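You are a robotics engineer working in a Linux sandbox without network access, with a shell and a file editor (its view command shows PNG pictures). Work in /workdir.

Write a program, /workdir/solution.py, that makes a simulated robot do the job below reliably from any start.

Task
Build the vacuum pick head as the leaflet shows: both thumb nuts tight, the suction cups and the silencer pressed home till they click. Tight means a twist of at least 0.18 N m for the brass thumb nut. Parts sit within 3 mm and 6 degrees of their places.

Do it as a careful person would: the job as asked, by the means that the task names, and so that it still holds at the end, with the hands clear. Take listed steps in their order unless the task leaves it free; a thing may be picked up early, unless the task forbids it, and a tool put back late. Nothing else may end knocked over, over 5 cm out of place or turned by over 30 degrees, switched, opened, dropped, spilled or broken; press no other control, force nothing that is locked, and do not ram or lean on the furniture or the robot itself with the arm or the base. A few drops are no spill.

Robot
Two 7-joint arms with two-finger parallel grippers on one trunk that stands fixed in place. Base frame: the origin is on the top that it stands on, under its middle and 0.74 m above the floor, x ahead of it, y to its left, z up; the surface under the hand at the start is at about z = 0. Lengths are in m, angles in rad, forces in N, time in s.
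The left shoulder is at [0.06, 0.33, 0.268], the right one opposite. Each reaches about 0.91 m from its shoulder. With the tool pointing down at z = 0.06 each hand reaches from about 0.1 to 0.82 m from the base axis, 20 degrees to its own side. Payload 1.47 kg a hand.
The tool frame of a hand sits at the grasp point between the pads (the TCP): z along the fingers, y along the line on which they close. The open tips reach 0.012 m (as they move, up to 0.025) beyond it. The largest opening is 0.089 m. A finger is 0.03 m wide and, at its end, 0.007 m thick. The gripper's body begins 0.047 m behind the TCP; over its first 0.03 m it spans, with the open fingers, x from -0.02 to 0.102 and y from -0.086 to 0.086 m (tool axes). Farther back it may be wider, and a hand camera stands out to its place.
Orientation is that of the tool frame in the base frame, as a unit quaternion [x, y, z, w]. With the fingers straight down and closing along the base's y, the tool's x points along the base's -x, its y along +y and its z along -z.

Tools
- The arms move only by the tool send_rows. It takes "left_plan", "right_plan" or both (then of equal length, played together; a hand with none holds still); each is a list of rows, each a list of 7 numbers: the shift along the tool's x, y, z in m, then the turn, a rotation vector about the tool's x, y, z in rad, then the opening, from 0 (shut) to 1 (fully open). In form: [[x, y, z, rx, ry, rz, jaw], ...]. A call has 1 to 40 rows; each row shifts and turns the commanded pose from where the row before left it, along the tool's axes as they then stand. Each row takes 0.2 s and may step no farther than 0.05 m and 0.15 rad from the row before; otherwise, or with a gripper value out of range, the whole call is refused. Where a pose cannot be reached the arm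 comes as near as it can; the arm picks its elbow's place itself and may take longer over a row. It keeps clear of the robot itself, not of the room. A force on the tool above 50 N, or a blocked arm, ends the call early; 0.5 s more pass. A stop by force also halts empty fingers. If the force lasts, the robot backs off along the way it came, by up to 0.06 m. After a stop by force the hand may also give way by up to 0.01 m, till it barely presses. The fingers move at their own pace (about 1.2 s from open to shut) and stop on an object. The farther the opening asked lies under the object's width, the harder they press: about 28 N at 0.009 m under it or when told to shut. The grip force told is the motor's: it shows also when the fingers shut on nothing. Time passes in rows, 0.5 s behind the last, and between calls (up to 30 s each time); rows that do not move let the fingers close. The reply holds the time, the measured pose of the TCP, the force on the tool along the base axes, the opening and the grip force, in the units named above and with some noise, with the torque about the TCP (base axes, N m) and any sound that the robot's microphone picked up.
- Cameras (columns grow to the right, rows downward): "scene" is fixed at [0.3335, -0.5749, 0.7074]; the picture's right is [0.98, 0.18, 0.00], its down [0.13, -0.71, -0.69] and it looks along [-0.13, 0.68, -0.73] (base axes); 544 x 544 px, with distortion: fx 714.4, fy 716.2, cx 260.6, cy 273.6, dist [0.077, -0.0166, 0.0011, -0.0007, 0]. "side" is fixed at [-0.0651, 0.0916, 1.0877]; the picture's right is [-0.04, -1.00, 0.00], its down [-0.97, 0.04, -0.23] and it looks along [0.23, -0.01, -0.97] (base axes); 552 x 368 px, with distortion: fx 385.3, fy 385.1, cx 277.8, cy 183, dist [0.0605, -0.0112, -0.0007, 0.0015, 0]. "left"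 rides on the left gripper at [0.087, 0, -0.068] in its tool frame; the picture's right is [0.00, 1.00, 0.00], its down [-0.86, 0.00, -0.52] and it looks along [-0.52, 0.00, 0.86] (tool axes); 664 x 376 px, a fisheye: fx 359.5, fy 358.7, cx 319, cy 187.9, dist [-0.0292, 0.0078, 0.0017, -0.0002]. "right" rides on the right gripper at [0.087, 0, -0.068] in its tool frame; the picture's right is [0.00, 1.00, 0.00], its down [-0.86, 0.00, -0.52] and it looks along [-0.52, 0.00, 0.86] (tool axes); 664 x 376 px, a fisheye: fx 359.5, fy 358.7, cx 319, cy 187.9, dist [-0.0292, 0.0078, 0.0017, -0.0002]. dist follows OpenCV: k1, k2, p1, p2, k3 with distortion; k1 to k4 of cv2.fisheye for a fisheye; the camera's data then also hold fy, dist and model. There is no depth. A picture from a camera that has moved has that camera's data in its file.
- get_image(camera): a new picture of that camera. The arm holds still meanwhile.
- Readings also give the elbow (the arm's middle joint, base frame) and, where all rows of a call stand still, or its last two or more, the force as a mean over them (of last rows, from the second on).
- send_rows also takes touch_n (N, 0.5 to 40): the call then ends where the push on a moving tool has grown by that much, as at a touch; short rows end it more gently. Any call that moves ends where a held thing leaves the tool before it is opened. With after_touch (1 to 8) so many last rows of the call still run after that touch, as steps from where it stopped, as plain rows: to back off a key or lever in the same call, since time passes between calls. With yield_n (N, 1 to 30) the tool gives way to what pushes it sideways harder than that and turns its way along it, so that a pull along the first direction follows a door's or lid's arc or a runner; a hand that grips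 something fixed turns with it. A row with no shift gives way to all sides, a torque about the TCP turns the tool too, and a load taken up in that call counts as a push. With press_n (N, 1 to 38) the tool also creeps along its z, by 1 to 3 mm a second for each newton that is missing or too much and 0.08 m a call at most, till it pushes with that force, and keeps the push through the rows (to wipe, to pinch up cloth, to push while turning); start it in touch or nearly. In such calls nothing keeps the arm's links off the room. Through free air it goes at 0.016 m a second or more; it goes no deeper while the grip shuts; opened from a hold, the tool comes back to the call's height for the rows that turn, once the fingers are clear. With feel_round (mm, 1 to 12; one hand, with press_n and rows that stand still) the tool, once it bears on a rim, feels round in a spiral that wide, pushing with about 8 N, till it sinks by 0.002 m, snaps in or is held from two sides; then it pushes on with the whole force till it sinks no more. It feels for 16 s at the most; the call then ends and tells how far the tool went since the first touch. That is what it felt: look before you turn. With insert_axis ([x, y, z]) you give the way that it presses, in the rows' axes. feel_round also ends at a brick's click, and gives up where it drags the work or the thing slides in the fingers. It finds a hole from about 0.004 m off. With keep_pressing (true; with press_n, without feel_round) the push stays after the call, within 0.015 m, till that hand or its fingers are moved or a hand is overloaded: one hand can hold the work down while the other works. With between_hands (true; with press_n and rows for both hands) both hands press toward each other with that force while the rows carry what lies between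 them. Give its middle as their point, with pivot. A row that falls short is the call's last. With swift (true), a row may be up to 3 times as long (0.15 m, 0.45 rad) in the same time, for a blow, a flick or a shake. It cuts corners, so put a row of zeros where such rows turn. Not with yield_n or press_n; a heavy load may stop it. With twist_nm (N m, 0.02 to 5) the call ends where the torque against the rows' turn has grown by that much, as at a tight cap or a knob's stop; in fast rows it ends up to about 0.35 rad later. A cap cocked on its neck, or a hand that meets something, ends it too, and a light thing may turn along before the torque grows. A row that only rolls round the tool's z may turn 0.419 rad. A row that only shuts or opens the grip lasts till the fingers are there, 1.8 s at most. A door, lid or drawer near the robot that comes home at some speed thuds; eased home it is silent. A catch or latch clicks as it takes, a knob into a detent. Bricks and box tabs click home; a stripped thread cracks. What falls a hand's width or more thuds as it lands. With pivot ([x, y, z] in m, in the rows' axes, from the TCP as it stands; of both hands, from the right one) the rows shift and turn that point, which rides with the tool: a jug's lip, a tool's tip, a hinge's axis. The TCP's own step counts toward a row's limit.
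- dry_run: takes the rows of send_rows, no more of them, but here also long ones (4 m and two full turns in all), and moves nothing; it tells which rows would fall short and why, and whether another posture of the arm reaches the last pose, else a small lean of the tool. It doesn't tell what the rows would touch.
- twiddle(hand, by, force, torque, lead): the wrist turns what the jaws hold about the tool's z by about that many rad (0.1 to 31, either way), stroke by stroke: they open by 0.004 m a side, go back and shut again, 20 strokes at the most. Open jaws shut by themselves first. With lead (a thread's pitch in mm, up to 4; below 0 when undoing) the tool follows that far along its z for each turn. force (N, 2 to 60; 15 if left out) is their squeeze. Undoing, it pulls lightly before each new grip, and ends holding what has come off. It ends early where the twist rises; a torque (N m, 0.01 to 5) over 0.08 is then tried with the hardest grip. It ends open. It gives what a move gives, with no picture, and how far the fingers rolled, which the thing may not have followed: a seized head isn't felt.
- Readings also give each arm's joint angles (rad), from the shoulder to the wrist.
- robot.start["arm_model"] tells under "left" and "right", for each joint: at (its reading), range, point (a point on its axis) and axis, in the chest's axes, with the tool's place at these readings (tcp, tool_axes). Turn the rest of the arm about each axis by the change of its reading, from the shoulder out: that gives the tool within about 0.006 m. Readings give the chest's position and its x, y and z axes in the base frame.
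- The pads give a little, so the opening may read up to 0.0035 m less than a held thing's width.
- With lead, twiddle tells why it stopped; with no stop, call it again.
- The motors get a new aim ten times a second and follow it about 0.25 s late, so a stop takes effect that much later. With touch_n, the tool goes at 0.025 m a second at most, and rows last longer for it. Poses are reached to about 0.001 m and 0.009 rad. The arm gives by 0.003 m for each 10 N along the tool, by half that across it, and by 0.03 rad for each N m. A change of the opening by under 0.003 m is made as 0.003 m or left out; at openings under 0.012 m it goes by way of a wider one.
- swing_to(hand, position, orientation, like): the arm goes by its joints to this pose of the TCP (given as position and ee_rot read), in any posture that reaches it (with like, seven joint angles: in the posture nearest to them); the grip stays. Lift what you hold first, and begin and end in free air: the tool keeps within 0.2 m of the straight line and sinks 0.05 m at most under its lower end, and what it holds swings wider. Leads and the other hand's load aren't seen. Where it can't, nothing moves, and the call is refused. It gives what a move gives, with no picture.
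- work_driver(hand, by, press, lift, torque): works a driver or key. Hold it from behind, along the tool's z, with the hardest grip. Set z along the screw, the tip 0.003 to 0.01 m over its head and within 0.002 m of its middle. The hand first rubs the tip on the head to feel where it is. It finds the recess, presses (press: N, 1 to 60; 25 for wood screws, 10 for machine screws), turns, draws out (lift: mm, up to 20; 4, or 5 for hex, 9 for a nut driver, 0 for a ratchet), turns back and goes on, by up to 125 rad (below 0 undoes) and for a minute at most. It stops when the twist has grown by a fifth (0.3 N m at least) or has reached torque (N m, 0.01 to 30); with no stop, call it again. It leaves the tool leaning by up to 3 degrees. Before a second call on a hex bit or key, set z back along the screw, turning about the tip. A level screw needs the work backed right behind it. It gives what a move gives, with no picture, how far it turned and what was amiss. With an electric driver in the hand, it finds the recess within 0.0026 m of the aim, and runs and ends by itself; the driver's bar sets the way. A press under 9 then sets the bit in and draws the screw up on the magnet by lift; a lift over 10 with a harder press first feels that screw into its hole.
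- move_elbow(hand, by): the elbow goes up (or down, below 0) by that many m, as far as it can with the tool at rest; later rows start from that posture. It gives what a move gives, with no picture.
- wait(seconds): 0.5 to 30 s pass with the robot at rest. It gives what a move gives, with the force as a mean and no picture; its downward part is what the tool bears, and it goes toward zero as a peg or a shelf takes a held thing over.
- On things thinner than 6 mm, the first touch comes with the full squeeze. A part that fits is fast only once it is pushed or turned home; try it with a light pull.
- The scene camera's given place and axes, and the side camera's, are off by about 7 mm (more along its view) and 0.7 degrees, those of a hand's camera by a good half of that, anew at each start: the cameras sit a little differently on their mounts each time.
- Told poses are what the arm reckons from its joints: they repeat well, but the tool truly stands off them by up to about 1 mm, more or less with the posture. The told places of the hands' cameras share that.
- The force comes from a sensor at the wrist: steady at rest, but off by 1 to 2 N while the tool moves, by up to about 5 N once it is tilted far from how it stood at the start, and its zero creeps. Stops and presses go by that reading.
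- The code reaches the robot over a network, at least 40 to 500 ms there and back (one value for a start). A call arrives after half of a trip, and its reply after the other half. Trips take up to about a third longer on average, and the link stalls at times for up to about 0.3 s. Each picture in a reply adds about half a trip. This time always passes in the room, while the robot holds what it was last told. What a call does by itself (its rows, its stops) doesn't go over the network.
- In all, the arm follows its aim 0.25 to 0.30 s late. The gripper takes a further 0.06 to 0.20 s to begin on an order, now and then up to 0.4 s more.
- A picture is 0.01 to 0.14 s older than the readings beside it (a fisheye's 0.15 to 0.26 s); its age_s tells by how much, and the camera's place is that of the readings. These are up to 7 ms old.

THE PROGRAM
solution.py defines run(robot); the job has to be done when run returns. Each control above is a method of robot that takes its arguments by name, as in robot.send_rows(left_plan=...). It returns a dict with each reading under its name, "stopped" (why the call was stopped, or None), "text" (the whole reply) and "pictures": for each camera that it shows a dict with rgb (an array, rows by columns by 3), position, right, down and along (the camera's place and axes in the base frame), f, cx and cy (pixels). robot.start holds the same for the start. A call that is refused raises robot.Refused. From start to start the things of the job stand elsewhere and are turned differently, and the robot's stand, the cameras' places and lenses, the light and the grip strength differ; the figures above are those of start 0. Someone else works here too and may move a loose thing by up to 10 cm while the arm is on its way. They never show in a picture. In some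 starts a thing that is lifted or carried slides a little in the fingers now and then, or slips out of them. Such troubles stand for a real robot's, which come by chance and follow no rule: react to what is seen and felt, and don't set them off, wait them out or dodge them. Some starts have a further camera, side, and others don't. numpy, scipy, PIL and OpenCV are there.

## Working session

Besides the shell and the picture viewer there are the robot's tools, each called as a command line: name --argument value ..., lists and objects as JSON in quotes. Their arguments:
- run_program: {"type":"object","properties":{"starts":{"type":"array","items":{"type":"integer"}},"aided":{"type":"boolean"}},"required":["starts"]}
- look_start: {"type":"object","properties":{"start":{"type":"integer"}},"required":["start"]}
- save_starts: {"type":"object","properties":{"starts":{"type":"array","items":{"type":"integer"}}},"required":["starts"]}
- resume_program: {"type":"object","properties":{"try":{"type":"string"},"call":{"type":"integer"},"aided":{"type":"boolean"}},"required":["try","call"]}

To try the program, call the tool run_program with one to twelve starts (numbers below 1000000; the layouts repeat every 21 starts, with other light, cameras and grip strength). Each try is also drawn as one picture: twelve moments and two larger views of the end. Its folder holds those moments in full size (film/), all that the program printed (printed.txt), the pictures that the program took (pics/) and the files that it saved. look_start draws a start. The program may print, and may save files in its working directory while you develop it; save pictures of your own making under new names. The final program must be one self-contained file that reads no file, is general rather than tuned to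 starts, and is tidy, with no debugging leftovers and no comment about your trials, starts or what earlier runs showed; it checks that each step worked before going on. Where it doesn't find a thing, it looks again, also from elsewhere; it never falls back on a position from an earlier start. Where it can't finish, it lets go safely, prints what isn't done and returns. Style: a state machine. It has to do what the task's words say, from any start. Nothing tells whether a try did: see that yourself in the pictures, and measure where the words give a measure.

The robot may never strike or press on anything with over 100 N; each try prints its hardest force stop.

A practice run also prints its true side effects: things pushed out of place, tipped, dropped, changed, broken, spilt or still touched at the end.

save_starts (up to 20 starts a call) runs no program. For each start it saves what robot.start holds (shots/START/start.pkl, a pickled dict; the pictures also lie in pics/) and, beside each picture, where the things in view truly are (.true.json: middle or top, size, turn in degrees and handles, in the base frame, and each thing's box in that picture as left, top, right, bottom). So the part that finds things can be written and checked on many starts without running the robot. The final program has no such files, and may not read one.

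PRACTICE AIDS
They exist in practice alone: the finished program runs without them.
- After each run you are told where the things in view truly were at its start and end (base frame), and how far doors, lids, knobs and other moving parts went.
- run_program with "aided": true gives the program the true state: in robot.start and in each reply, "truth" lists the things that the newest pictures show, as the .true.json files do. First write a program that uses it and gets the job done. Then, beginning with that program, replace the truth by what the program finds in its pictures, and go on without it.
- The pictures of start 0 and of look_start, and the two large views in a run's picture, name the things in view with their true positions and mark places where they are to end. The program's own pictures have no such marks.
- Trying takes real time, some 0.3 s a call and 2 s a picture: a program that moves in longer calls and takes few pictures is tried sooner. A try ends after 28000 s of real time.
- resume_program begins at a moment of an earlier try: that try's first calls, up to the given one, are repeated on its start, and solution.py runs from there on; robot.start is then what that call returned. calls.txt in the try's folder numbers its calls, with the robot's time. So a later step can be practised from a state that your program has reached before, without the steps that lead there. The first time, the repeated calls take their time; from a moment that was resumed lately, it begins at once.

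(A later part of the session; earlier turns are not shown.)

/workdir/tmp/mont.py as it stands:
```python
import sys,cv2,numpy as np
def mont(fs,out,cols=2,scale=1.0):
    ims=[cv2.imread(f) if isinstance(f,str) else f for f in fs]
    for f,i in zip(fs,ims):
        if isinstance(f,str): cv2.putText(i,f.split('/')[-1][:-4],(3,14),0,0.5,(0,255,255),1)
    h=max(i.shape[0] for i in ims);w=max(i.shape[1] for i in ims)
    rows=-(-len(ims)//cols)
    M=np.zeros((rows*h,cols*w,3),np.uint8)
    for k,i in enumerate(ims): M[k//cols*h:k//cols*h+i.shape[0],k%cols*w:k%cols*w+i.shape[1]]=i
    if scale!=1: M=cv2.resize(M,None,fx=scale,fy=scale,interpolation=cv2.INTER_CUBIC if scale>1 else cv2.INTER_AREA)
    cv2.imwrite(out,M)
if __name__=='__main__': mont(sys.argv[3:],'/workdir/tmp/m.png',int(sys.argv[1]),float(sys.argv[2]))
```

```bash
cd /workdir && cat dev/z_log.py tmp/tr.py tmp/lib.py tmp/sh.py; ls runs; ls tmp | head -100
```

```text
# ---- development logging (not part of the final program)
import pickle, time, traceback
def run(robot):
    log=[]; last={}; tr=open('trace.txt','w',buffering=1); cpu=[time.process_time()]
    def say(*a): print(f"{last.get('clock',0):7.1f}",*a,file=tr)
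    def f3(v): return '['+' '.join(f'{x:.4f}' for x in v)+']'
    class R:
        Refused=robot.Refused; start=robot.start
        def __getattr__(s,n):
            def f(**k):
                r=getattr(robot,n)(**k)
                if 'left_position' in r: last.update({a:v for a,v in r.items() if a not in('pictures','truth','text')})
                h=k.get('hand') or k.get('camera') or ('left' if 'left_plan' in k else 'right')
                if n=='get_image':
                    p=dict(r['pictures'][h]); p['png']=cv2.imencode('.png',p.pop('rgb'))[1]
                    log.append(dict(cam=h,pic=p,read=dict(last),truth=r.get('truth'),before=snap())); say('  picture',len(log)-1)
                elif n=='dry_run':
                    if 'every row is in reach' not in r['text']: say('  dry_run',r['text'][:300].replace('\n',' '))
                elif n!='wait':
                    o={a:b for a,b in k.items() if a in('touch_n','press_n','feel_round','twist_nm')}
                    ex={a:b for a,b in r.items() if not a.startswith(('left','right','chest','stopped')) and a not in('text','truth','pictures','clock','head pan, tilt')}
                    say('  ',n,h[0],len(k.get(h+'_plan',[])),o or '',f3(r[h+'_position']),r[h+'_force'],r[h+'_wrist_torque'],r[h+'_opening'],np.round(r[h+'_joint angles'],1).tolist(),(r['stopped'] or '')[:110],ex or '')
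                    if n=='swing_to' and np.abs(np.array(r[h+'_joint angles'])-k['like']).max()>.2: say('  POSTURE OFF',np.round(k['like'],1))
                return r
            return f
    job=Job(R())
    def pack(t): return dict(kind=t.kind.name,frame=t.frame.copy(),seen_from=t.seen_from,fresh=t.fresh,fitted={SEATS.index(s):z for s,z in t.fitted.items()})
    def snap():
        w=job.world; e=job.errand
        if not w: return None
        return dict(things=[pack(t) for t in w.things],missing=[pack(t) for t in w.missing],edges=w.edges,held=pack(e.thing) if job.holding else None,hold=e.hold.copy() if job.holding else None,todo=len(job.todo),mounts={h:a.mount for h,a in job.arms.items()},tints={h:a.tint for h,a in job.arms.items()})
    look=job.look
    def look2():
        look(); log[-1]['after']=snap()
    job.look=look2
    for st in State:
        if st is State.END: continue
        def wrap_state(fn,name):
            def g():
                say(name); t=time.process_time()
                if name=='RELEASE' and job.errand.seat: say('  off',job.errand.seat.name,np.round(1e3*(inverse(job.errand.place)@job.arm.tool)[:3,3],1).tolist())
                try: nxt=fn()
                except Trouble as x: say('TROUBLE',name,x); print(f"[{last.get('clock',0):.0f} p{len(log)-1}]",end=' '); raise
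                finally: cpu.append(time.process_time()-t)
                e=job.errand
                if name=='CHOOSE' and nxt in(State.APPROACH,State.GRASP): say('  errand',e.hand,e.thing.kind.name,'att',attitude(e.thing),'->',e.seat.name if e.seat else 'aside',f'cost {e.cost:.1f} open {e.opening:.3f} lean {np.degrees(np.arcsin(e.pick[2,0])):.0f}',f3(e.pick[:3,3]),f3(e.target[:3,3]),f'cpu {cpu[-1]:.1f}')
                return nxt
            return g
        setattr(job,st.name.lower(),wrap_state(getattr(job,st.name.lower()),st.name))
    try: job.run()
    except Exception: traceback.print_exc(limit=-4,file=tr); print(traceback.format_exc(limit=-3))
    print(f"clock {last.get('clock')} pictures {len(log)} cpu {sum(cpu[1:]):.0f}")
    pickle.dump(log,open('log.pkl','wb'))
import sys,re,glob
# tr.py run start from to : compact trace
d=glob.glob(f'/workdir/runs/{int(sys.argv[1]):03d}_start{sys.argv[2]}')[0]
a,b=(float(sys.argv[3]),float(sys.argv[4])) if len(sys.argv)>4 else (0,1e9)
mode=sys.argv[5] if len(sys.argv)>5 else ''
for l in open(d+'/trace.txt'):
    try:t=float(l.split()[0])
    except: print(l.rstrip());continue
    if not a<=t<=b: continue
    l=re.sub(r' +',' ',l.strip())
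    l=re.sub(r'stopped in row (\d+) \(\w+ hand\): the force on the tool changed.*?(\{|$)',r'TOUCH\1 \2',l)
    l=re.sub(r'stopped in row (\d+) \(\w+ hand\): the torque grew.*?(\{|$)',r'TWIST\1 \2',l)
    l=l.replace('send_rows','rows').replace('0.0','.0').replace(', ',',').replace("'",'')
    if 'j' not in mode: l=re.sub(r'\[[-\d.]+(,[-\d.]+){6}\]','',l)
    if 't' not in mode: l=re.sub(r'(\[[-\d.]+,[-\d.]+,[-\d.]+\]) \[[-\d.]+,[-\d.]+,([-\d.]+)\]',r'\1 \2',l)
    if 'e' in mode and not('errand' in l or 'TROUBLE' in l): continue
    if 's' in mode and ('swing' in l or re.match(r'[\d.]+ [A-Z_]+$',l)): continue
    print(l)
import pickle,sys,time,glob,os
sys.path.insert(0,'/workdir/tmp');from mont import mont
exec(''.join(open(f).read() for f in sorted(glob.glob('/workdir/dev/[a-f]_*.py'))))
def tool_read(d,h): return pose(d[h+'_position'],Rotation.from_quat(d[h+'_ee_rot']).as_rotvec())
def rbeads(d,h):
    o=OTHER[h];T,b=arm_at(o,d[o+'_joint angles']);own=arm_at(h,d[h+'_joint angles'])[1][BEAD_LINK<3]
    return np.vstack([POST_BEADS,base_beads('left'),base_beads('right'),b,own,place_beads(T,BODY_BEADS)])
def view_of(l,mounts=None,cols=None):
    h=l['cam'];d=l['read'];v=View(l['pic'],tool_read(d,h),d[h+'_opening'],rbeads(d,h),MOUNT if mounts is None else mounts[h],cols[h] if cols else table_colour([l['pic']]));v.hand=h;v.raw=l['pic']['rgb'];return v
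def survey_log(s): return pickle.load(open(glob.glob(f'/workdir/runs/0[01][09]_start{s}/log.pkl')[0],'rb'))
def colours_of(L): return {h:table_colour([l['pic'] for l in L if l['cam']==h]) for h in HANDS if any(l['cam']==h for l in L)}
PAL={'table':(0,90,0),'blue':(255,80,0),'gold':(0,220,255),'red':(0,0,255),'pale':(255,255,255),'dark':(120,0,120)}
def classes(v):
    im=np.full(v.raw.shape,60,np.uint8)
    for c in PAL: im[v.masks[c]>0]=PAL[c]
    im[np.isfinite(v.cover)]//=2
    return im
def draw(v,members,im=None,K=1,col=(255,0,255)):
    if im is None: im=cv2.resize(v.raw[...,::-1],None,fx=K,fy=K,interpolation=cv2.INTER_CUBIC)
    for kind,F in members:
        p,n,c=v.outline(kind,F);ok=v.shows(p,Solids([]))
        for u in v.project(p[ok]) if ok.any() else []: cv2.circle(im,tuple(np.round((u+.5)*K-.5).astype(int)),K//2,col,-1)
    return im
NAMES={'vacuum manifold':MANIFOLD,'sintered filter':FILTER,'hard gasket':GASKET,'cup plate':PLATE,'brass thumb nut':NUT,'suction cup':CUP,'plug-in silencer':SILENCER,'peg board':BOARD,'plate rest':REST,'pick head leaflet':EASEL}
def truth_of(L):
    T={}
    for l in L:
        for t in l['truth'] or []:
            if t['name'] in NAMES: T[(t['name'],tuple(np.round(t['centre'][:2],2)))]=t
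    return list(T.values())
def compare(things,T,tol=.004):
    out=[];left=list(things);errs=[]
    for t in T:
        k=NAMES[t['name']];c=np.array(t['centre'])
        mid=lambda x:carry(x.frame,(0,0,t['size'][2]/2 if not k.round else k.top/2))
        cand=[x for x in left if x.kind is k and np.linalg.norm(mid(x)-c)<.03]
        if not cand: out.append(f"MISS {k.name}{c.tolist()}");continue
        x=min(cand,key=lambda x:np.linalg.norm(mid(x)-c));left.remove(x);e=mid(x)-c;errs.append((k,e))
        per=360 if k in(MANIFOLD,EASEL) else 180
        dy=0 if k.round else (np.degrees(yaw_of(x.frame))-t['yaw']+per/2)%per-per/2
        dt=np.degrees(np.arccos(np.clip(x.frame[2,2],-1,1)))-t['tilt']
        if np.linalg.norm(e)>tol or abs(dy)>2 or abs(dt)>5: out.append(f"{k.name} e{(e*1e3).round().astype(int).tolist()} y{dy:.0f} t{dt:.0f}/{t['tilt']}")
    out+=[f"EXTRA {x.kind.name}{x.middle.round(3).tolist()}" for x in left]
    return out,errs
KINDS={k.name:k for k in NAMES.values()}
def load(run,s):
    L=pickle.load(open(f'/workdir/runs/{run:03d}_start{s}/log.pkl','rb'))
    return L
def dec(l):
    if 'rgb' not in l['pic']: l['pic']['rgb']=cv2.imdecode(l['pic']['png'],1)
    return l
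def unpack(t): return Thing(KINDS[t['kind']],t['frame'].copy(),t['seen_from'],t['fresh'],{SEATS[i]:z for i,z in t['fitted'].items()})
def world_of(sn):
    w=World.__new__(World);w.things=[unpack(t) for t in sn['things']];w.missing=[unpack(t) for t in sn['missing']];w.edges=sn['edges'];w.lost_at={};return w
def first_snap(L): return next(l['before'] for l in L if l['before'])
def view_at(L,i):
    sn=L[i]['before'] or first_snap(L);return view_of(dec(L[i]),sn['mounts'],sn['tints'])
def shown(L,i,which='after',K=1,crop=None):
    v=view_at(L,i);sn=L[i].get(which) or L[i]['before'] or first_snap(L);w=world_of(sn)
    im=draw(v,[m for t in w.things if not t.fresh for m in t.placed()],K=K,col=(255,0,255))
    im=draw(v,[m for t in w.things if t.fresh for m in t.placed()],im,K=K,col=(255,255,0))
    if sn['held']: im=draw(v,unpack(sn['held']).placed(),im,K=K,col=(0,255,255))
    if crop: im=im[crop[1]*K:crop[3]*K,crop[0]*K:crop[2]*K]
    im=np.ascontiguousarray(im);cv2.putText(im,str(i),(3,14),0,.5,(255,255,255),1);return im
def sheet(ims,cols=2,out='/workdir/tmp/m.png'):
    h=max(i.shape[0] for i in ims);w=max(i.shape[1] for i in ims);rows=-(-len(ims)//cols)
    o=np.zeros((rows*h,cols*w,3),np.uint8)
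    for n,i in enumerate(ims): o[n//cols*h:n//cols*h+i.shape[0],n%cols*w:n%cols*w+i.shape[1]]=i
    cv2.imwrite(out,o)
def brief(t): return f"{t.kind.name[:8]}{(t.middle*1e3).round().astype(int).tolist()}{'*' if t.fresh else ''}"+(f"a{attitude(t)}" if attitude(t) else '')
# sh.py run start i j k ... : overlays (after)
from lib import *
ims=[]
for a in sys.argv[1:]:
    run,s,idx=a.split(':');L=load(int(run),s);ims+=[shown(L,int(i)) for i in idx.split(',')]
sheet(ims,2)
003_start16
004_start8
005_start0
005_start5
006_start10
007_start10
008_start10
008_start14
008_start31
008_start52
008_start73
008_start94
009_start21
009_start22
009_start23
009_start24
009_start25
009_start26
009_start27
009_start28
009_start29
009_start30
009_start32
010_start31
010_start33
010_start34
010_start35
010_start36
010_start37
010_start38
010_start39
010_start40
010_start41
011_start0
011_start10
011_start11
011_start16
011_start8
012_start0
012_start1
012_start12
012_start13
012_start16
012_start2
012_start3
012_start4
012_start5
012_start8
D0.pkl
D1.pkl
ba.py
ba0.pkl
ba2.py
caps.py
col.py
l2.py
lay.py
lib.py
m.png
m1.png
m2.png
map.png
mont.py
mounts.pkl
o0
o1
old_exp.py
old_head.py
ov.py
s.py
sh.py
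t1.py
t10.py
t11.py
t12.py
t13.py
t14.py
t15.py
t16.py
t17.py
t2.py
t20.py
t21.py
t22.py
t23.py
t3.py
t30.py
t31.py
t32.py
t33.py
t34.py
t35.py
t36.py
t4.py
t5.py
t6.py
t7.py
t8.py
t9.py
ticket0
ticket1
ticket2
ticket3
ticket4
tr.py
vcore.py
w0.pkl
w1.pkl
```

```bash
cd /workdir && for s in 0 4 13 1 16; do echo "== $s"; grep -n -m1 -B6 "was refused" runs/012_start$s/trace.txt | cut -c1-330; done; grep -m3 -n "swing_to" runs/012_start0/calls.txt | cut -c1-400;  sed -n 258,294p dev/c_sight.py
```

```text
== 0
31-   46.2   errand right manifold att 0 -> aside cost 4.2 open 0.064 lean 0 [0.1599 0.2352 0.0279] [0.1800 0.0600 0.0000] cpu 1.1
32-   46.2 APPROACH
33-   60.8    swing_to l 0  [0.3573 0.5230 0.3692] [0.1, 0.1, -0.1] [-0.01, 0.01, 0.0] 0.0139 [-0.6, -0.5, -0.0, 2.1, -0.0, 1.4, 0.0]  
34-   63.6    swing_to l 0  [-0.1849 0.6205 0.4001] [0.1, -0.1, 0.1] [0.02, 0.02, 0.0] 0.0139 [-2.2, -0.3, -0.1, 1.9, -0.0, 1.6, 0.0]  
35-   65.7    swing_to r 0  [0.2109 -0.6521 0.3660] [0.1, 0.2, -0.2] [-0.03, 0.0, 0.01] 0.0884 [-1.1, -0.4, -0.0, 2.0, -0.0, 1.5, 0.0]  
36-   68.0    swing_to r 0  [0.3894 -0.3300 0.3299] [0.1, -0.2, 0.0] [0.03, 0.01, 0.0] 0.0884 [-0.0, -0.5, 0.0, 2.2, 0.0, 1.4, -0.0]  
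37:   68.0 TROUBLE APPROACH swing_to was refused: it found no way there; nothing moved
== 4
474-  682.0    send_rows l 1  [0.3986 -0.1061 0.0755] [0.2, 0.8, -0.3] [-0.15, 0.04, 0.03] 0.0304 [0.9, 0.5, 0.0, 1.9, -0.0, 0.8, 1.4]  
475-  683.6    send_rows l 4  [0.3980 -0.1057 0.1608] [0.4, 0.6, -0.5] [-0.13, 0.07, 0.03] 0.0304 [0.9, 0.3, 0.0, 1.8, -0.0, 1.0, 1.4]  
476-  684.8   picture 40
477-  684.8 CHOOSE
478-  684.8   errand left suction cup att 0 -> suction cup 2 clicked home cost 1.5 open 0.031 lean 0 [0.1780 -0.2394 0.0361] [0.4172 -0.1232 0.0402] cpu 0.5
479-  684.8 APPROACH
480:  684.8 TROUBLE APPROACH swing_to was refused: it found no way there; nothing moved
== 13
275-  417.5 GRASP
276-  419.7    send_rows r 4  [0.1133 -0.2209 0.0518] [0.1, 0.3, 0.0] [-0.01, -0.01, 0.01] 0.0307 [1.0, -0.4, 0.0, 3.0, 0.0, 1.1, 0.0]  
277-  421.5    send_rows r 6 {'touch_n': 4} [0.1079 -0.2289 0.0348] [0.2, 0.6, 0.0] [-0.04, 0.01, 0.01] 0.0307 [1.0, -0.3, 0.1, 3.0, 0.0, 1.0, 0.0]  
278-  422.9    send_rows r 1  [0.1079 -0.2289 0.0347] [0.2, 0.7, 0.1] [-0.05, 0.01, 0.02] 0.0143 [1.0, -0.3, 0.1, 3.0, 0.0, 1.0, 0.0]  
279-  424.4    send_rows r 4  [0.1182 -0.2116 0.1143] [0.1, 0.6, -0.1] [-0.04, -0.02, 0.02] 0.0143 [1.0, -0.6, 0.1, 2.9, 0.0, 1.3, 0.0]  
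280-  424.4 CARRY
281:  424.4 TROUBLE CARRY swing_to was refused: it found no way there; nothing moved
== 1
40-   69.9    send_rows r 1  [0.1599 -0.2620 0.0319] [-0.7, 0.8, 1.4] [-0.05, 0.08, -0.07] 0.048 [1.0, -0.4, 0.1, 3.1, -0.3, 0.9, 2.8]  
41-   71.4    send_rows r 4  [0.1582 -0.2624 0.0496] [0.0, 1.0, -5.9] [-0.2, 0.03, -0.03] 0.048 [1.0, -0.5, 0.1, 3.1, -0.3, 1.0, 2.8] stopped in row 3 (right hand): the force on the tool passed its limit at 50 N (the readings are from after the {'stops so far': '1, the hardest at 50 N'}
42-   71.4 TROUBLE GRASP a move was cut short
43-   71.4 RECOVER
44-   72.5 CARRY
45-   74.7    swing_to r 0  [0.1591 -0.2616 0.3297] [0.1, 0.2, -6.4] [0.01, -0.01, 0.0] 0.048 [1.0, -0.9, 0.1, 2.4, -0.2, 2.0, 2.6]  {'stops so far': '1, the hardest at 50 N'}
46:   74.7 TROUBLE CARRY swing_to was refused: it found no way there; nothing moved
== 16
252-  362.5 CHOOSE
253-  362.5 SEARCH
254-  365.6    swing_to r 0  [0.4233 -0.7347 0.2539] [0.4, -0.2, -0.6] [0.02, 0.03, -0.03] 0.0887 [-0.8, 0.0, -0.1, 2.1, 0.2, 0.8, -0.5]  {'stops so far': '1, the hardest at 50 N'}
255-  366.9   picture 50
256-  366.9 CHOOSE
257-  366.9 SEARCH
258:  366.9 TROUBLE SEARCH swing_to was refused: it found no way there; nothing moved
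3:3 4.9 s swing_to
4:4 7.5 s swing_to
5:5 11.1 s swing_to
    layers = {colour: (share - shares[thing.kind.colour if colour == "table" else "table"])[window]
              for colour, share in shares.items()}
    for colour in {"blue", "gold"} & set(colours):
        layers[colour] = np.minimum(2 * cv2.dilate(shares[colour][window], np.ones((3, 3))), 1)
    span = int(max(np.hypot(abs(x) + half_x, abs(y) + half_y) for _, x, y, half_x, half_y in face) / CELL) + 1
    cells = np.dstack(np.mgrid[-span:span + 1, -span:span + 1]) * CELL
    yaws = rad(np.arange(0, 360 if thing.kind in (MANIFOLD, EASEL) else 180, 5))
    scores = []
    for yaw in yaws:
        local, paint = cells @ about(2, yaw)[:2, :2], np.full(cells.shape[:2], -1)
        for colour, x, y, half_x, half_y in face:
            inside = np.all(np.abs(local - [x, y]) <= [half_x, half_y], axis=-1)
            paint[inside] = colours.index(colour) if colour else -1
        kernels = [(colour, np.float32(paint == n)) for n, colour in enumerate(colours) if n in paint]
        scores.append(sum(cv2.filter2D(layers[colour], -1, kernel / kernel.sum(), borderType=cv2.BORDER_CONSTANT)
                          for colour, kernel in kernels) / len(kernels))
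    best, turn = np.max(scores, axis=0), np.argmax(scores, axis=0)
    out = []
    while len(out) < (14 if thing.kind is EASEL else 4) and best.max() > 0.25:
        cell = np.unravel_index(np.argmax(best), best.shape)
        out.append(flat(*GRID[window][cell], yaws[turn[cell]], level))
        best[np.linalg.norm(GRID[window] - GRID[window][cell], axis=-1) < 0.03] = -1
    return out


def fit_flat(thing, frame, views, others, reaches):
    """Fit a flat thing; one that may lie aslant is laid level if it nearly is."""
    sights, close = [(view, thing.features()) for view in views], 1.7 if len(views) == 1 else 2.2
    if thing.kind in (GASKET, PLATE) or (thing.kind is FILTER and frame[2, 3] > 0.004):
        found = fit(sights, frame, (.01, .01, .008, .25, .06, .06), reaches, others, close=close)
        level = min((0.0, REST.top), key=lambda z: abs(z - found.frame[2, 3]))
        if abs(found.frame[2, 3] - level) > 0.003 or found.frame[2, 2] < np.cos(0.05):
            return found
        frame, reaches = flat(*found.frame[:2, 3], yaw_of(found.frame), level), reaches[-2:]
    elif frame[2, 2] > np.cos(0.05):
        frame = flat(*frame[:2, 3], yaw_of(frame), frame[2, 3] * (frame[2, 3] > 0.004))
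    return fit(sights, frame, (.01, .01, .0005, .002, .002, .06), reaches, others, close=close)
```

```bash
cd /workdir && cat tmp/t21.py; cat dev/xlib.py | head -70; cat build.sh
```

```text
exec(open('tmp/lib.py').read())
W={**pickle.load(open('tmp/w0.pkl','rb')),**pickle.load(open('tmp/w1.pkl','rb'))}
K={k.name:k for k in NAMES.values()}
class A: pass
def MOD(w):
    m=os.environ.get('MOD')
    if m:
        k,q=K[m.split(':')[0]],int(m.split(':')[1]);t=w.of_kind(k)[0];t.frame=flat(*t.middle[:2],1.0)@resting(k,q)
def world_of(s):
    w=World.__new__(World);w.edges=W[s]['edges'];w.missing=[];w.lost_at={};w.things=[Thing(K[n],f,d) for n,f,d in W[s]['things']];return w
def drawmap(w,title,marks=()):
    S=370;im=np.full((330,660,3),(70,110,70),np.uint8);P=lambda p:(int(330-p[1]*S),int(250-p[0]*S))
    yy,xx=np.mgrid[:330,:660];im[w.inland(np.dstack([(250-yy)/S,(330-xx)/S]))<0]=40
    for y in(0.33,-0.33): cv2.circle(im,P((0.06,y)),int(0.063*S),(230,230,230),-1)
    col={FILTER:(200,230,240),GASKET:(0,0,255),PLATE:(160,160,160),NUT:(0,140,200),CUP:(255,100,0),SILENCER:(0,255,255),EASEL:(255,200,255),BOARD:(255,255,255),REST:(200,200,100),MANIFOLD:(0,0,0)}
    for t in sorted(w.things,key=lambda t:t.middle[2]):
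        for pl,(hx,hy,hz,c) in t.kind.solids[:3 if t.kind is REST else 1]:
            cv2.fillPoly(im,[np.array([P(p) for p in carry(t.frame@pl,[(hx,hy,0),(hx,-hy,0),(-hx,-hy,0),(-hx,hy,0)])])],col[t.kind])
    for a,b,k in marks:
        cv2.arrowedLine(im,P(a[:3,3]),P(b[:3,3]),(255,0,255),1,tipLength=.05)
        if not k.round: cv2.polylines(im,[np.array([P(p) for p in carry(b,np.array([(1,1,0),(1,-1,0),(-1,-1,0),(-1,1,0)])*[k.half_length,k.width/2,0])])],True,col[k],2)
    cv2.putText(im,title,(5,15),0,.5,(255,255,255),1);return im
def sim(s,verbose=False):
    w=world_of(s);MOD(w);p=Planner(w,None);arms={h:A() for h in HANDS}
    for h,a in arms.items(): a.hand=h;a.tool=parked(h);a.joints=posture(h,a.tool)[0]
    a=p.arm=arms[W[s]['hand']];a.joints=np.array(W[s]['joints']);a.tool=arm_at(a.hand,a.joints)[0]
    out=[];sw=0;marks=[];t0=time.time();man=w.of_kind(MANIFOLD)[0];w0=world_of(s)
    def go(a,T,op,load=NO_LOAD,gone=()):
        nonlocal sw
        way=p.space(a.hand,w.without(*gone)).route(a.joints,T,op,load);sw+=len(way);a.joints=way[-1];a.tool=T
    try:
        for n in range(30):
            todo=[x for x in SEATS if x not in man.fitted]
            if not todo: break
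            if not w.of_kind(todo[0].kind): out.append('NO '+todo[0].kind.name);man.fitted[todo[0]]=todo[0].home;continue
            t=time.time();e=p.bedding(man,todo) or p.toward(todo[0],man);t=time.time()-t
            if e.hand!=p.arm.hand: go(p.arm,parked(p.arm.hand),.03);p.arm=arms[e.hand]
            a=p.arm;go(a,withdrawn(e.pick),e.opening)
            go(a,withdrawn(e.place),e.thing.kind.width,place_beads(e.hold,e.thing.beads()),[e.thing])
            l=np.degrees(np.arcsin(e.pick[2,0]))
            out.append(f"{e.hand[0].upper()}{e.thing.kind.name.split()[-1][:3]}{'' if e.seat else '*'}{'' if abs(l)<3 else '@%.0f'%l}{'n' if e.opening-e.thing.kind.width<.01 else ''}"+(f":{e.cost:.0f}" if e.cost>4.5 else ''))
            if verbose: print(out[-1],e.cost,e.pick[:3,3].round(3),e.target[:3,3].round(3),round(t,2))
            if e.seat: w.things.remove(e.thing);man.fitted[e.seat]=e.seat.home
            else: marks.append((e.thing.frame,e.target,e.thing.kind));e.thing.frame=e.target;e.thing.frame=stance(e.thing) if aslant(e.thing) else flat(*e.thing.middle[:2],yaw_of(e.target@about(1,-np.pi/2)))@resting(NUT,1) if e.thing.kind is NUT and attitude(e.thing)==1 else e.target
    except Trouble as t: out.append('TROUBLE '+str(t))
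    print(s%21,f'{time.time()-t0:.0f}s n={len(out)} sw={sw}',' '.join(out));return drawmap(w0,str(s%21),marks)
if __name__=='__main__':
    S=[int(a)+21 for a in sys.argv[2:]];ims=[sim(s,len(S)==1) for s in S];mont(ims,sys.argv[1],3)
import pickle
class X:
    def __init__(s,robot):
        s.r=robot; s.last=robot.start; s.jaw={h:min(1,robot.start[h+'_opening']/0.0888) for h in HANDS}; s.log=[]; s.truth={}; s.note(robot.start)
    def note(s,r):
        if r.get('truth'): s.truth=r['truth']
    def find(s,name): return [t for t in s.truth if name in t['name']]
    def tool(s,h): return pose(s.last[h+'_position'],Rotation.from_quat(s.last[h+'_ee_rot']).as_rotvec())
    def rows(s,h,way,jaw=None,step=0.045,rs=0.14):
        T=s.tool(h); out=[]
        j=s.jaw[h] if jaw is None else jaw
        for Q in way:
            rv=turn_of(inverse(T)@Q); d=Q[:3,3]-T[:3,3]; R=T[:3,:3]
            n=int(max(1,np.ceil(np.linalg.norm(d)/step),np.ceil(np.linalg.norm(rv)/rs)))
            for i in range(n):
                out.append([*map(float,R.T@(d/n)),*map(float,rv/n),j]); R=R@Rotation.from_rotvec(rv/n).as_matrix()
            T=Q
        return out
    def call(s,name,quiet=False,**k):
        try: r=getattr(s.r,name)(**k)
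        except s.r.Refused as e:
            print(name,'REFUSED',e); return None
        if 'left_position' in r: s.last=r
        s.note(r)
        if not quiet or r.get('stopped') or 'out of reach' in r['text']:
            ex=[l for l in r['text'].split('\n') if not l.startswith(('left_','right_','chest','head','left joints','right joints'))]
            h=k.get('hand') or ('left' if 'left_plan' in k else 'right')
            print(name,h[0],r.get('stopped'),ex,*[r.get(h+'_'+a) for a in('position','force','wrist_torque','opening','grip_force')])
        return r
    def go(s,h,way,w=None,step=0.045,rs=0.14,quiet=False,**k):
        if w is not None: s.jaw[h]=min(1,w/0.0888)
        rows=s.rows(h,way,None,step,rs)
        for i in range(0,len(rows),40):
            r=s.call('send_rows',quiet,**{h+'_plan':rows[i:i+40]},**k)
            if r is None or r['stopped']: break
        return r
    def arc(s,h,goal,w=None,top=None,quiet=True):
        a=to_polar(h,s.tool(h),s.last[h+'_joint angles'][6])
        b=to_polar(h,goal,posture(h,goal)[0][6]) if np.ndim(goal)==2 else np.array(goal)
        P=[a,b]
        if top: P=[a,np.r_[a[:2],max(top,a[2]),a[3:]],np.r_[b[:2],max(top,b[2]),b[3:]],b]
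        way=[]
        for u,v in zip(P,P[1:]):
            T=from_polar(h,np.linspace(u,v,30)); D=inverse(T[:-1])@T[1:]
            n=int(np.ceil(max(np.linalg.norm(D[:,:3,3],axis=1).max()/.044,np.linalg.norm(turn_of(D),axis=1).max()/.135)*29))
            way+=list(from_polar(h,np.linspace(u,v,n+1)[1:]))
        return s.go(h,way,w,quiet=quiet)
    def by(s,h,d,**k): return s.go(h,[shifted(s.tool(h),d)],**k)
    def grip(s,h,w,quiet=False):
        s.jaw[h]=min(1,w/0.0888)
        return s.call('send_rows',quiet,**{h+'_plan':[[0,0,0,0,0,0,s.jaw[h]]]})
    def still(s,h,n,**k): return s.call('send_rows',**{h+'_plan':[[0,0,0,0,0,0,s.jaw[h]]]*n},**k)
    def pic(s,c,tag=''):
        r=s.call('get_image',quiet=True,camera=c)
        s.log.append(dict(cam=c,tag=tag,pic=r['pictures'][c],read={k:v for k,v in s.last.items() if k not in('pictures','truth','text')},truth=r.get('truth')))
    def save(s): pickle.dump(s.log,open('log.pkl','wb'))
PARK=[.4,-1.55,.35,0,0,0]
def tip(w): return .011+np.sqrt(.055**2-(w/2-.009)**2)-.04204
def reset(x,h):
    T=x.tool(h); q=posture(h,T)[0]
    if abs(np.array(x.last[h+'_joint angles'])-q).max()>.3:
        x.call('swing_to',True,hand=h,position=list(map(float,T[:3,3])),orientation=list(map(float,Rotation.from_matrix(T[:3,:3]).as_quat())),like=list(map(float,q)))
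def settle(x,h,T):
    for k in range(3):
        x.go(h,[T],quiet=True,step=.02); e=inverse(T)@x.tool(h)
        if np.linalg.norm(e[:3,3])<.0003 and np.linalg.norm(turn_of(e))<.003: break
    print(' settle',k,(e[:3,3]*1000).round(1),(turn_of(e)*1000).round(1))
def pick(x,h,p,yaw,w,tipz,op=.02):
    T=tool_at([*p,tipz+tip(w)],yaw); x.arc(h,shifted(T,[0,0,.08]),w+op,top=.13); reset(x,h); settle(x,h,shifted(T,[0,0,.03])); settle(x,h,T); x.grip(h,0); x.by(h,[0,0,.06],step=.02); x.pic(h,'held')
#!/bin/sh
# build.sh [final]
cd /workdir
if [ "$1" = final ]; then cat dev/[a-f]_*.py > solution.py; else cat dev/[a-f]_*.py dev/z_log.py > solution.py; fi
python -m pyflakes solution.py 2>/dev/null; python -c "import ast;ast.parse(open('solution.py').read())"; wc -l solution.py
```

```bash
cd /workdir && python tmp/tr.py 12 1 44 80 j | cut -c1-220; python tmp/tr.py 12 13 400 430 j | cut -c1-220;  ls runs/012_start1 runs/012_start1/film
```

```text
44.1 rows r 1 [0.2045 -.0332 0.3299] [0.2,-0.4,0.5] .01 .0141 [1.1,-0.7,.0,2.4,.0,1.2,-.0]
45.3 picture 7
45.3 CHOOSE
45.3 errand right manifold att 0 -> aside cost 3.1 open .064 lean 30 [0.1605 -0.2610 .0326] [0.2400 -0.1400 .0000] cpu 1.0
45.3 APPROACH
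60.4 swing_to r 0 [0.1601 -0.2418 0.1122] [0.2,0.4,0.2] -.01 .0141 [1.1,-0.7,0.1,3.0,-0.2,1.3,2.8]
62.0 rows r 1 [0.1602 -0.2415 0.1123] [0.3,0.4,0.3] -.01 .064 [1.1,-0.7,0.1,3.0,-0.2,1.3,2.8]
63.2 picture 8
63.2 CHOOSE
63.2 errand right manifold att 0 -> aside cost 2.6 open .064 lean 30 [0.1598 -0.2618 .0324] [0.2400 -0.1400 .0000] cpu 1.0
63.2 GRASP
66.2 rows r 4 [0.1599 -0.2514 .0499] [-0.3,0.2,0.3] .03 .064 [1.0,-0.5,0.1,3.1,-0.2,1.0,2.8]
67.9 rows r 5 {touch_n: 4} [0.1596 -0.2624 .0317] [0.1,0.4,0.2] .01 .064 [1.0,-0.4,0.1,3.1,-0.3,0.9,2.8]
69.9 rows r 1 [0.1599 -0.2620 .0319] [-0.7,0.8,1.4] -.07 .048 [1.0,-0.4,0.1,3.1,-0.3,0.9,2.8]
71.4 rows r 4 [0.1582 -0.2624 .0496] [.0,1.0,-5.9] -.03 .048 [1.0,-0.5,0.1,3.1,-0.3,1.0,2.8] stopped in row 3 (right hand): the force on the tool passed its limit at 50 N (the readings are from after the {stops so far: 1
71.4 TROUBLE GRASP a move was cut short
71.4 RECOVER
72.5 CARRY
74.7 swing_to r 0 [0.1591 -0.2616 0.3297] [0.1,0.2,-6.4] .0 .048 [1.0,-0.9,0.1,2.4,-0.2,2.0,2.6] {stops so far: 1,the hardest at 50 N}
74.7 TROUBLE CARRY swing_to was refused: it found no way there; nothing moved
74.7 RECOVER
76.0 CARRY
76.0 TROUBLE CARRY swing_to was refused: it found no way there; nothing moved
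76.0 RECOVER
77.3 CARRY
77.3 TROUBLE CARRY swing_to was refused: it found no way there; nothing moved
77.3 RECOVER
78.6 CARRY
78.6 TROUBLE CARRY swing_to was refused: it found no way there; nothing moved
78.6 RECOVER
8.0 CARRY
8.0 TROUBLE CARRY swing_to was refused: it found no way there; nothing moved
8.0 RECOVER
401.0 rows r 28 {twist_nm: 0.12} [0.2898 .0318 .0692] [-0.3,0.2,0.5] -.08 .0273 [0.9,0.1,0.1,2.4,-.0,0.6,-2.2] TWIST5 
402.2 rows r 3 [0.2896 .0317 .0691] [0.1,0.1,0.3] 0.21 .0273 [0.9,0.1,0.1,2.4,-.0,0.6,-2.1]
403.5 rows r 3 [0.2896 .0317 .0691] [0.4,0.3,0.1] 0.2 .0273 [0.9,0.1,0.1,2.4,-.0,0.6,-2.1]
404.7 rows r 3 [0.2896 .0316 .0691] [-0.1,-0.4,0.7] 0.26 .0276 [0.9,0.1,0.1,2.4,-.0,0.6,-2.0]
405.9 rows r 3 [0.2895 .0316 .0691] [0.5,0.5,0.1] 0.29 .0276 [0.9,0.1,0.1,2.4,-.0,0.6,-2.0]
407.1 rows r 3 [0.2894 .0316 .0691] [0.9,0.6,0.1] 0.38 .0276 [0.9,0.1,0.1,2.4,-.0,0.6,-1.9]
407.1 RELEASE
407.1 off thumb nut 2 tight [0.1,-0.3,-0.7]
408.4 rows r 1 [0.2894 .0316 .0690] [0.1,0.2,0.1] -.01 .0437 [0.9,0.1,0.1,2.4,-.0,0.6,-1.9]
409.8 rows r 4 [0.2895 .0317 0.1537] [0.1,.0,0.1] -.01 .0437 [0.9,-.0,0.1,2.3,.0,0.9,-1.9]
410.9 picture 27
410.9 CHOOSE
410.9 errand right suction cup att 0 -> suction cup 1 clicked home cost 2.4 open .031 lean -30 [0.1093 -0.2282 .0344] [0.3272 0.1732 .0398] cpu 0.5
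410.9 APPROACH
415.1 swing_to r 0 [0.1188 -0.2111 0.1143] [0.4,0.3,0.2] -.01 .0437 [1.1,-0.6,.0,2.9,.0,1.3,.0]
416.4 rows r 1 [0.1190 -0.2109 0.1145] [0.3,0.6,.0] .01 .0307 [1.1,-0.6,.0,2.9,.0,1.3,.0]
417.5 picture 28
417.5 CHOOSE
417.5 errand right suction cup att 0 -> suction cup 1 clicked home cost 2.0 open .031 lean -30 [0.1082 -0.2289 .0344] [0.3272 0.1732 .0398] cpu 0.4
417.5 GRASP
419.7 rows r 4 [0.1133 -0.2209 .0518] [0.1,0.3,.0] .01 .0307 [1.0,-0.4,.0,3.0,.0,1.1,.0]
421.5 rows r 6 {touch_n: 4} [0.1079 -0.2289 .0348] [0.2,0.6,.0] .01 .0307 [1.0,-0.3,0.1,3.0,.0,1.0,.0]
422.9 rows r 1 [0.1079 -0.2289 .0347] [0.2,0.7,0.1] .02 .0143 [1.0,-0.3,0.1,3.0,.0,1.0,.0]
424.4 rows r 4 [0.1182 -0.2116 0.1143] [0.1,0.6,-0.1] .02 .0143 [1.0,-0.6,0.1,2.9,.0,1.3,.0]
424.4 CARRY
424.4 TROUBLE CARRY swing_to was refused: it found no way there; nothing moved
424.4 RECOVER
425.6 CARRY
425.6 TROUBLE CARRY swing_to was refused: it found no way there; nothing moved
425.6 RECOVER
426.8 CARRY
426.8 TROUBLE CARRY swing_to was refused: it found no way there; nothing moved
426.8 RECOVER
428.1 CARRY
428.1 TROUBLE CARRY swing_to was refused: it found no way there; nothing moved
428.1 RECOVER
429.3 CARRY
runs/012_start1:
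calls.txt
film
film.png
log.pkl
pics
printed.txt
solution.py
trace.txt

runs/012_start1/film:
00_0s.png
01_5s.png
02_16s.png
03_21s.png
04_35s.png
05_40s.png
06_66s.png
07_71s.png
08_83s.png
09_88s.png
10_106s.png
11_109s.png
```

```bash
cd /workdir && python tmp/mont.py 2 1 runs/012_start1/film/06_66s.png runs/012_start1/film/07_71s.png runs/012_start1/film/08_83s.png runs/012_start1/film/11_109s.png; cat runs/012_start1/printed.txt | cut -c1-200 | head -8
```

```text
[71 p8] GRASP: a move was cut short
[75 p8] CARRY: swing_to was refused: it found no way there; nothing moved
[76 p8] CARRY: swing_to was refused: it found no way there; nothing moved
[77 p8] CARRY: swing_to was refused: it found no way there; nothing moved
[79 p8] CARRY: swing_to was refused: it found no way there; nothing moved
[80 p8] CARRY: swing_to was refused: it found no way there; nothing moved
[81 p8] CARRY: swing_to was refused: it found no way there; nothing moved
[83 p8] CARRY: swing_to was refused: it found no way there; nothing moved
```

View /workdir/tmp/m.png

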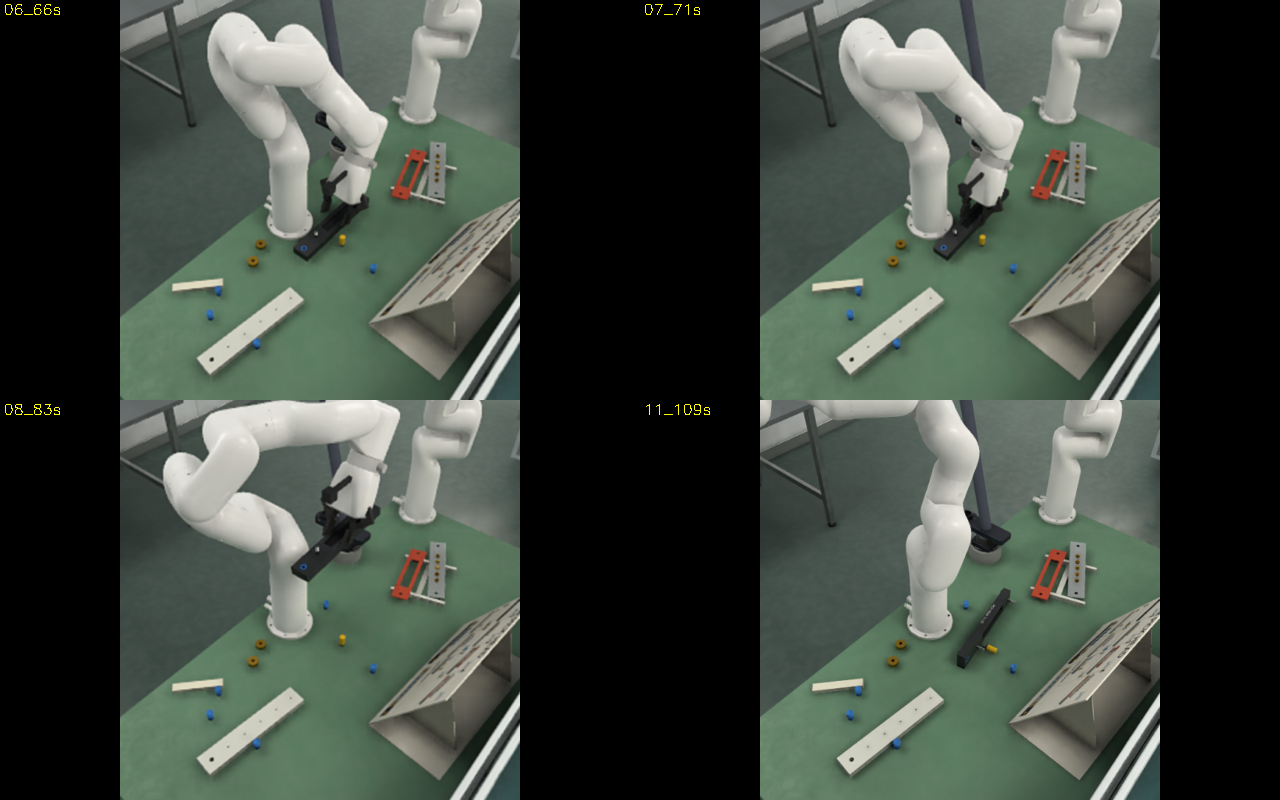

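```bash
cd /workdir && python tmp/tr.py 12 16 44 150 j | cut -c1-250; ls runs/012_start16/film; cat runs/012_start1/calls.txt | sed -n 28,48p | tr '\n' ';'
```

```text
44.4 swing_to r 0 [0.3841 -0.2672 0.3301] [0.2,.0,0.1] -.01 .0601 [0.2,-0.7,.0,2.4,.0,1.2,-.0]
46.1 rows r 1 [0.3841 -0.2671 0.3300] [0.4,-0.1,-0.3] -.01 .0301 [0.2,-0.7,.0,2.4,.0,1.2,-.0]
47.4 picture 6
50.2 swing_to r 0 [0.2044 -.0331 0.3300] [0.3,0.3,-0.1] .0 .0301 [1.1,-0.7,.0,2.4,.0,1.2,-.0]
51.7 rows r 1 [0.2048 -.0333 0.3299] [0.4,0.1,0.1] -.01 .0139 [1.1,-0.7,.0,2.4,.0,1.2,-.0]
53.0 picture 7
53.0 CHOOSE
53.0 SEARCH
66.2 swing_to r 0 [0.1370 -0.2197 0.1159] [-0.4,0.3,0.1] .04 .0139 [1.0,-0.8,.0,3.0,-.0,1.3,-.0]
68.7 rows r 1 [0.1373 -0.2196 0.1155] [-0.1,0.4,-0.2] .03 .0887 [1.0,-0.8,.0,3.0,-.0,1.3,-.0]
70.1 picture 8
70.1 CHOOSE
70.1 SEARCH
73.7 swing_to r 0 [0.3902 -0.3308 0.3302] [.0,0.5,-0.1] .01 .0887 [.0,-0.5,-.0,2.2,.0,1.4,.0]
76.3 swing_to r 0 [0.2152 -0.7206 0.1174] [0.1,0.3,.0] -.02 .0887 [-1.1,.0,-0.1,2.4,.0,0.8,-1.2]
77.6 picture 9
77.6 CHOOSE
77.6 SEARCH
79.8 swing_to r 0 [0.3376 -0.6831 0.1221] [0.6,0.5,-0.2] -.01 .0887 [-0.9,0.1,.0,2.3,-.0,0.8,-1.2]
81.2 picture 10
81.2 CHOOSE
81.2 SEARCH
84.6 swing_to r 0 [.0452 -0.6487 0.1225] [0.1,0.2,0.1] .0 .0887 [-1.6,-0.3,-0.1,2.7,-.0,0.8,-1.6]
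85.9 picture 11
85.9 CHOOSE
85.9 SEARCH
90.4 swing_to r 0 [0.3902 -0.3311 0.3299] [0.2,0.1,-0.4] -.01 .0887 [-.0,-0.5,.0,2.2,.0,1.4,-.0]
92.7 swing_to r 0 [0.1995 -.0404 0.2697] [.0,0.2,.0] -.01 .0887 [1.1,-0.5,.0,2.4,.0,1.3,0.8]
94.1 picture 12
94.1 CHOOSE
94.1 SEARCH
96.3 swing_to r 0 [0.2403 .0001 0.2699] [.0,0.5,-0.2] .01 .0887 [1.1,-0.3,.0,2.3,.0,1.2,0.8]
97.6 picture 13
97.6 CHOOSE
97.6 SEARCH
101.0 swing_to r 0 [0.1405 .0207 0.2696] [0.4,0.4,-0.3] .0 .0887 [1.3,-0.4,.0,2.3,.0,1.2,1.1]
102.3 picture 14
102.3 CHOOSE
102.3 SEARCH
105.3 swing_to r 0 [0.2393 .0602 0.2698] [0.2,0.5,.0] .0 .0887 [1.2,-0.2,-.0,2.1,-.0,1.2,1.1]
106.6 picture 15
106.6 CHOOSE
106.6 SEARCH
109.9 swing_to r 0 [0.1000 -.0394 0.2699] [0.1,0.4,-0.3] .0 .0887 [1.5,-0.6,-.0,2.5,-.0,1.3,1.4]
111.2 picture 16
111.2 CHOOSE
111.2 SEARCH
113.4 swing_to r 0 [0.1600 -0.1400 0.2702] [0.2,0.3,-0.2] -.01 .0887 [1.0,-1.0,.0,2.6,.0,1.5,1.1]
114.7 picture 17
114.7 CHOOSE
114.7 SEARCH
117.5 swing_to r 0 [0.3200 .0201 0.2700] [0.2,0.2,-0.2] .0 .0887 [1.0,-0.1,-.0,2.1,.0,1.2,0.9]
118.9 picture 18
118.9 CHOOSE
118.9 SEARCH
121.7 swing_to r 0 [0.1187 .0800 0.2705] [.0,-0.1,-0.3] .0 .0887 [1.4,-0.2,0.1,2.1,.0,1.2,1.2]
123.0 picture 19
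123.0 CHOOSE
123.0 SEARCH
126.1 swing_to r 0 [0.2186 0.1199 0.2698] [0.1,0.1,-0.1] .0 .0887 [1.2,.0,-.0,1.9,-.0,1.2,1.2]
127.4 picture 20
127.4 CHOOSE
127.4 SEARCH
130.3 swing_to r 0 [0.1605 0.1396 0.2698] [0.4,.0,-0.1] .0 .0887 [1.3,.0,0.1,1.9,.0,1.2,1.1]
131.6 picture 21
131.6 CHOOSE
131.6 SEARCH
135.0 swing_to r 0 [0.1406 -0.2205 0.2701] [0.2,0.3,-0.1] .0 .0887 [0.9,-1.3,.0,2.7,.0,1.7,0.9]
136.3 picture 22
136.3 CHOOSE
136.3 SEARCH
139.7 swing_to r 0 [0.1207 0.1804 0.2700] [0.2,-0.6,.0] .0 .0887 [1.4,0.1,0.1,1.8,-.0,1.2,2.2]
141.0 picture 23
141.0 CHOOSE
141.0 SEARCH
143.9 swing_to r 0 [0.1140 0.1172 0.3400] [0.2,0.2,-0.6] .0 .0887 [1.3,-0.1,0.1,1.8,.0,1.4,2.2]
146.2 swing_to r 0 [0.2393 0.1997 0.2702] [0.2,0.2,-0.2] -.01 .0887 [1.2,0.3,.0,1.6,-.0,1.3,2.3]
147.6 picture 24
147.6 CHOOSE
147.6 SEARCH
00_0s.png
01_26s.png
02_50s.png
03_86s.png
04_111s.png
05_144s.png
06_185s.png
07_234s.png
08_292s.png
09_367s.png
10_456s.png
11_548s.png
28 37.8 s swing_to;29 39.3 s send_rows;30 40.4 s wait;31 40.6 s get_image;32 42.7 s swing_to;33 44.1 s send_rows;34 45.3 s wait;35 45.4 s get_image;36 60.4 s swing_to;37 62.0 s send_rows;38 63.2 s wait;39 63.3 s get_image;40 64.8 s dry_run;41 66.2 s send_rows;42 67.9 s send_rows;43 69.9 s send_rows;44 71.4 s send_rows;45 72.5 s wait;46 74.7 s swing_to;47 76.0 s wait;48 77.3 s wait;
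```

```bash
cd /workdir && python tmp/tr.py 12 16 150 360 js | grep -v picture | cut -c1-250 | head -50;  python tmp/sh.py 12:1:8 12:16:8,9,10
```

```text
153.1 errand left manifold att 0 -> aside cost 5.1 open .055 lean 15 [0.1599 -0.2614 .0308] [0.3400 0.1800 .0000] cpu 1.0
170.9 rows l 1 [0.1598 -0.2506 0.1141] [-0.9,1.1,.0] .03 .0549 [1.4,0.4,.0,2.0,0.1,0.5,-0.2]
172.2 TROUBLE CHOOSE the manifold does not show clearly
177.7 errand left manifold att 0 -> aside cost 3.3 open .055 lean -15 [0.1606 -0.2610 .0309] [0.3400 0.1600 .0000] cpu 0.9
186.5 errand left manifold att 0 -> aside cost 2.7 open .055 lean -15 [0.1599 -0.2615 .0311] [0.3200 0.1600 .0000] cpu 0.9
190.8 rows l 4 [0.1597 -0.2557 .0498] [-1.2,1.0,.0] .05 .0549 [1.4,0.5,-.0,2.0,0.1,0.4,2.9]
192.8 rows l 5 {touch_n: 4} [0.1604 -0.2600 .0374] [-0.8,0.7,1.1] .04 .0549 [1.4,0.6,-.0,2.0,0.2,0.4,2.8] TOUCH5 
192.8 TROUBLE GRASP the fingers met something above the manifold
195.9 rows l 4 [0.1593 -0.2509 0.1143] [-1.0,0.8,0.1] .03 .0549 [1.5,0.4,-0.1,2.0,0.1,0.5,2.9]
197.3 errand left manifold att 0 -> aside cost 5.7 open .055 lean -15 [0.1599 -0.2615 .0311] [0.3200 0.1600 .0000] cpu 0.9
201.5 rows l 4 [0.1596 -0.2556 .0498] [-1.1,0.8,0.1] .05 .0549 [1.4,0.5,-.0,2.0,0.2,0.4,2.8]
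203.4 rows l 5 {touch_n: 4} [0.1598 -0.2600 .0376] [-1.0,0.7,0.1] .03 .0549 [1.4,0.6,-.0,2.0,0.2,0.4,2.8] TOUCH5 
203.4 TROUBLE GRASP the fingers met something above the manifold
206.5 rows l 4 [0.1598 -0.2504 0.1151] [-1.2,0.9,.0] .04 .0549 [1.5,0.4,-0.1,2.0,0.1,0.5,2.9]
207.9 errand right manifold att 0 -> aside cost 5.9 open .055 lean 30 [0.1602 -0.2621 .0325] [0.3200 0.1600 .0000] cpu 0.9
229.0 rows r 1 [0.1600 -0.2429 0.1123] [0.2,-0.1,-0.3] .0 .0549 [1.1,-0.7,0.1,3.0,-0.2,1.3,2.8]
230.3 TROUBLE CHOOSE the manifold does not show clearly
235.6 TROUBLE CHOOSE the manifold does not show clearly
240.9 errand left manifold att 0 -> aside cost 8.1 open .055 lean 15 [0.1602 -0.2618 .0311] [0.3200 0.1600 .0000] cpu 0.8
258.8 errand left manifold att 0 -> aside cost 5.7 open .055 lean 15 [0.1604 -0.2608 .0309] [0.3200 0.1600 .0000] cpu 0.8
263.6 rows l 4 [0.1608 -0.2556 .0511] [-1.1,1.1,-0.1] .05 .0549 [1.3,0.5,0.1,2.0,0.1,0.4,-0.2]
265.8 rows l 6 {touch_n: 4} [0.1603 -0.2606 .0315] [-1.2,0.9,0.3] .04 .0549 [1.3,0.6,0.1,2.0,0.1,0.4,-0.2]
267.8 rows l 1 [0.1601 -0.2603 .0317] [-0.9,-0.2,0.2] -.06 .048 [1.3,0.6,0.1,2.0,0.1,0.4,-0.2]
270.1 rows l 4 [0.1597 -0.2566 .0370] [-0.8,0.5,-6.5] .03 .048 [1.3,0.6,0.1,2.0,0.1,0.4,-0.2] stopped in row 3 (left hand): the force on the tool passed its limit at 50 N (the readings are from after the {stops so far: 1,the hardest at 50 N}
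270.1 TROUBLE GRASP a move was cut short
282.1 rows l 7 [0.3201 0.1654 .0399] [-1.0,0.8,-6.2] .04 .048 [0.5,-0.1,-.0,2.9,0.7,0.3,-1.7] {stops so far: 1,the hardest at 50 N}
283.5 rows l 6 {touch_n: 3} [0.3202 0.1652 .0395] [-0.9,0.9,-6.5] .04 .048 [0.5,-0.1,-.0,2.9,0.7,0.3,-1.7] TOUCH3 {stops so far: 1,the hardest at 50 N}
283.5 TROUBLE SET_DOWN the manifold met something above the table
286.8 rows l 4 [0.3194 0.1757 0.1156] [-1.1,1.3,-6.1] .03 .048 [0.4,-0.5,.0,2.9,0.4,0.7,-1.5] {stops so far: 1,the hardest at 50 N}
294.6 rows l 7 [0.3833 0.2048 .0417] [-0.8,0.5,-6.5] .04 .048 [0.2,.0,.0,2.6,0.5,0.6,-2.2] {stops so far: 1,the hardest at 50 N}
296.2 rows l 6 {touch_n: 3} [0.3827 0.2047 .0365] [-1.0,0.6,-6.5] .04 .048 [0.2,0.1,.0,2.6,0.5,0.6,-2.2] TOUCH4 {stops so far: 1,the hardest at 50 N}
297.5 rows l 1 [0.3830 0.2047 .0368] [-0.7,0.8,0.3] .04 .0549 [0.2,0.1,.0,2.6,0.5,0.6,-2.3] {stops so far: 1,the hardest at 50 N}
299.2 rows l 4 [0.3885 0.2143 0.1208] [-1.2,0.8,-0.3] .05 .0549 [0.2,-0.2,-.0,2.6,0.3,0.9,-2.1] {stops so far: 1,the hardest at 50 N}
300.6 errand right filter att 0 -> filter in its pocket cost 4.0 open .038 lean -0 [0.1210 -0.7152 .0306] [0.3926 0.2209 .0142] cpu 1.6
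314.8 rows r 1 [0.1211 -0.7153 0.1152] [0.3,.0,-0.2] -.01 .0381 [-1.4,-0.1,.0,2.5,.0,0.7,-2.2] {stops so far: 1,the hardest at 50 N}
320.6 rows r 1 [0.1201 -0.7206 0.2700] [0.2,.0,-0.3] -.01 .0887 [-1.4,-0.3,-0.1,2.2,-.0,1.2,-1.9] {stops so far: 1,the hardest at 50 N}
```

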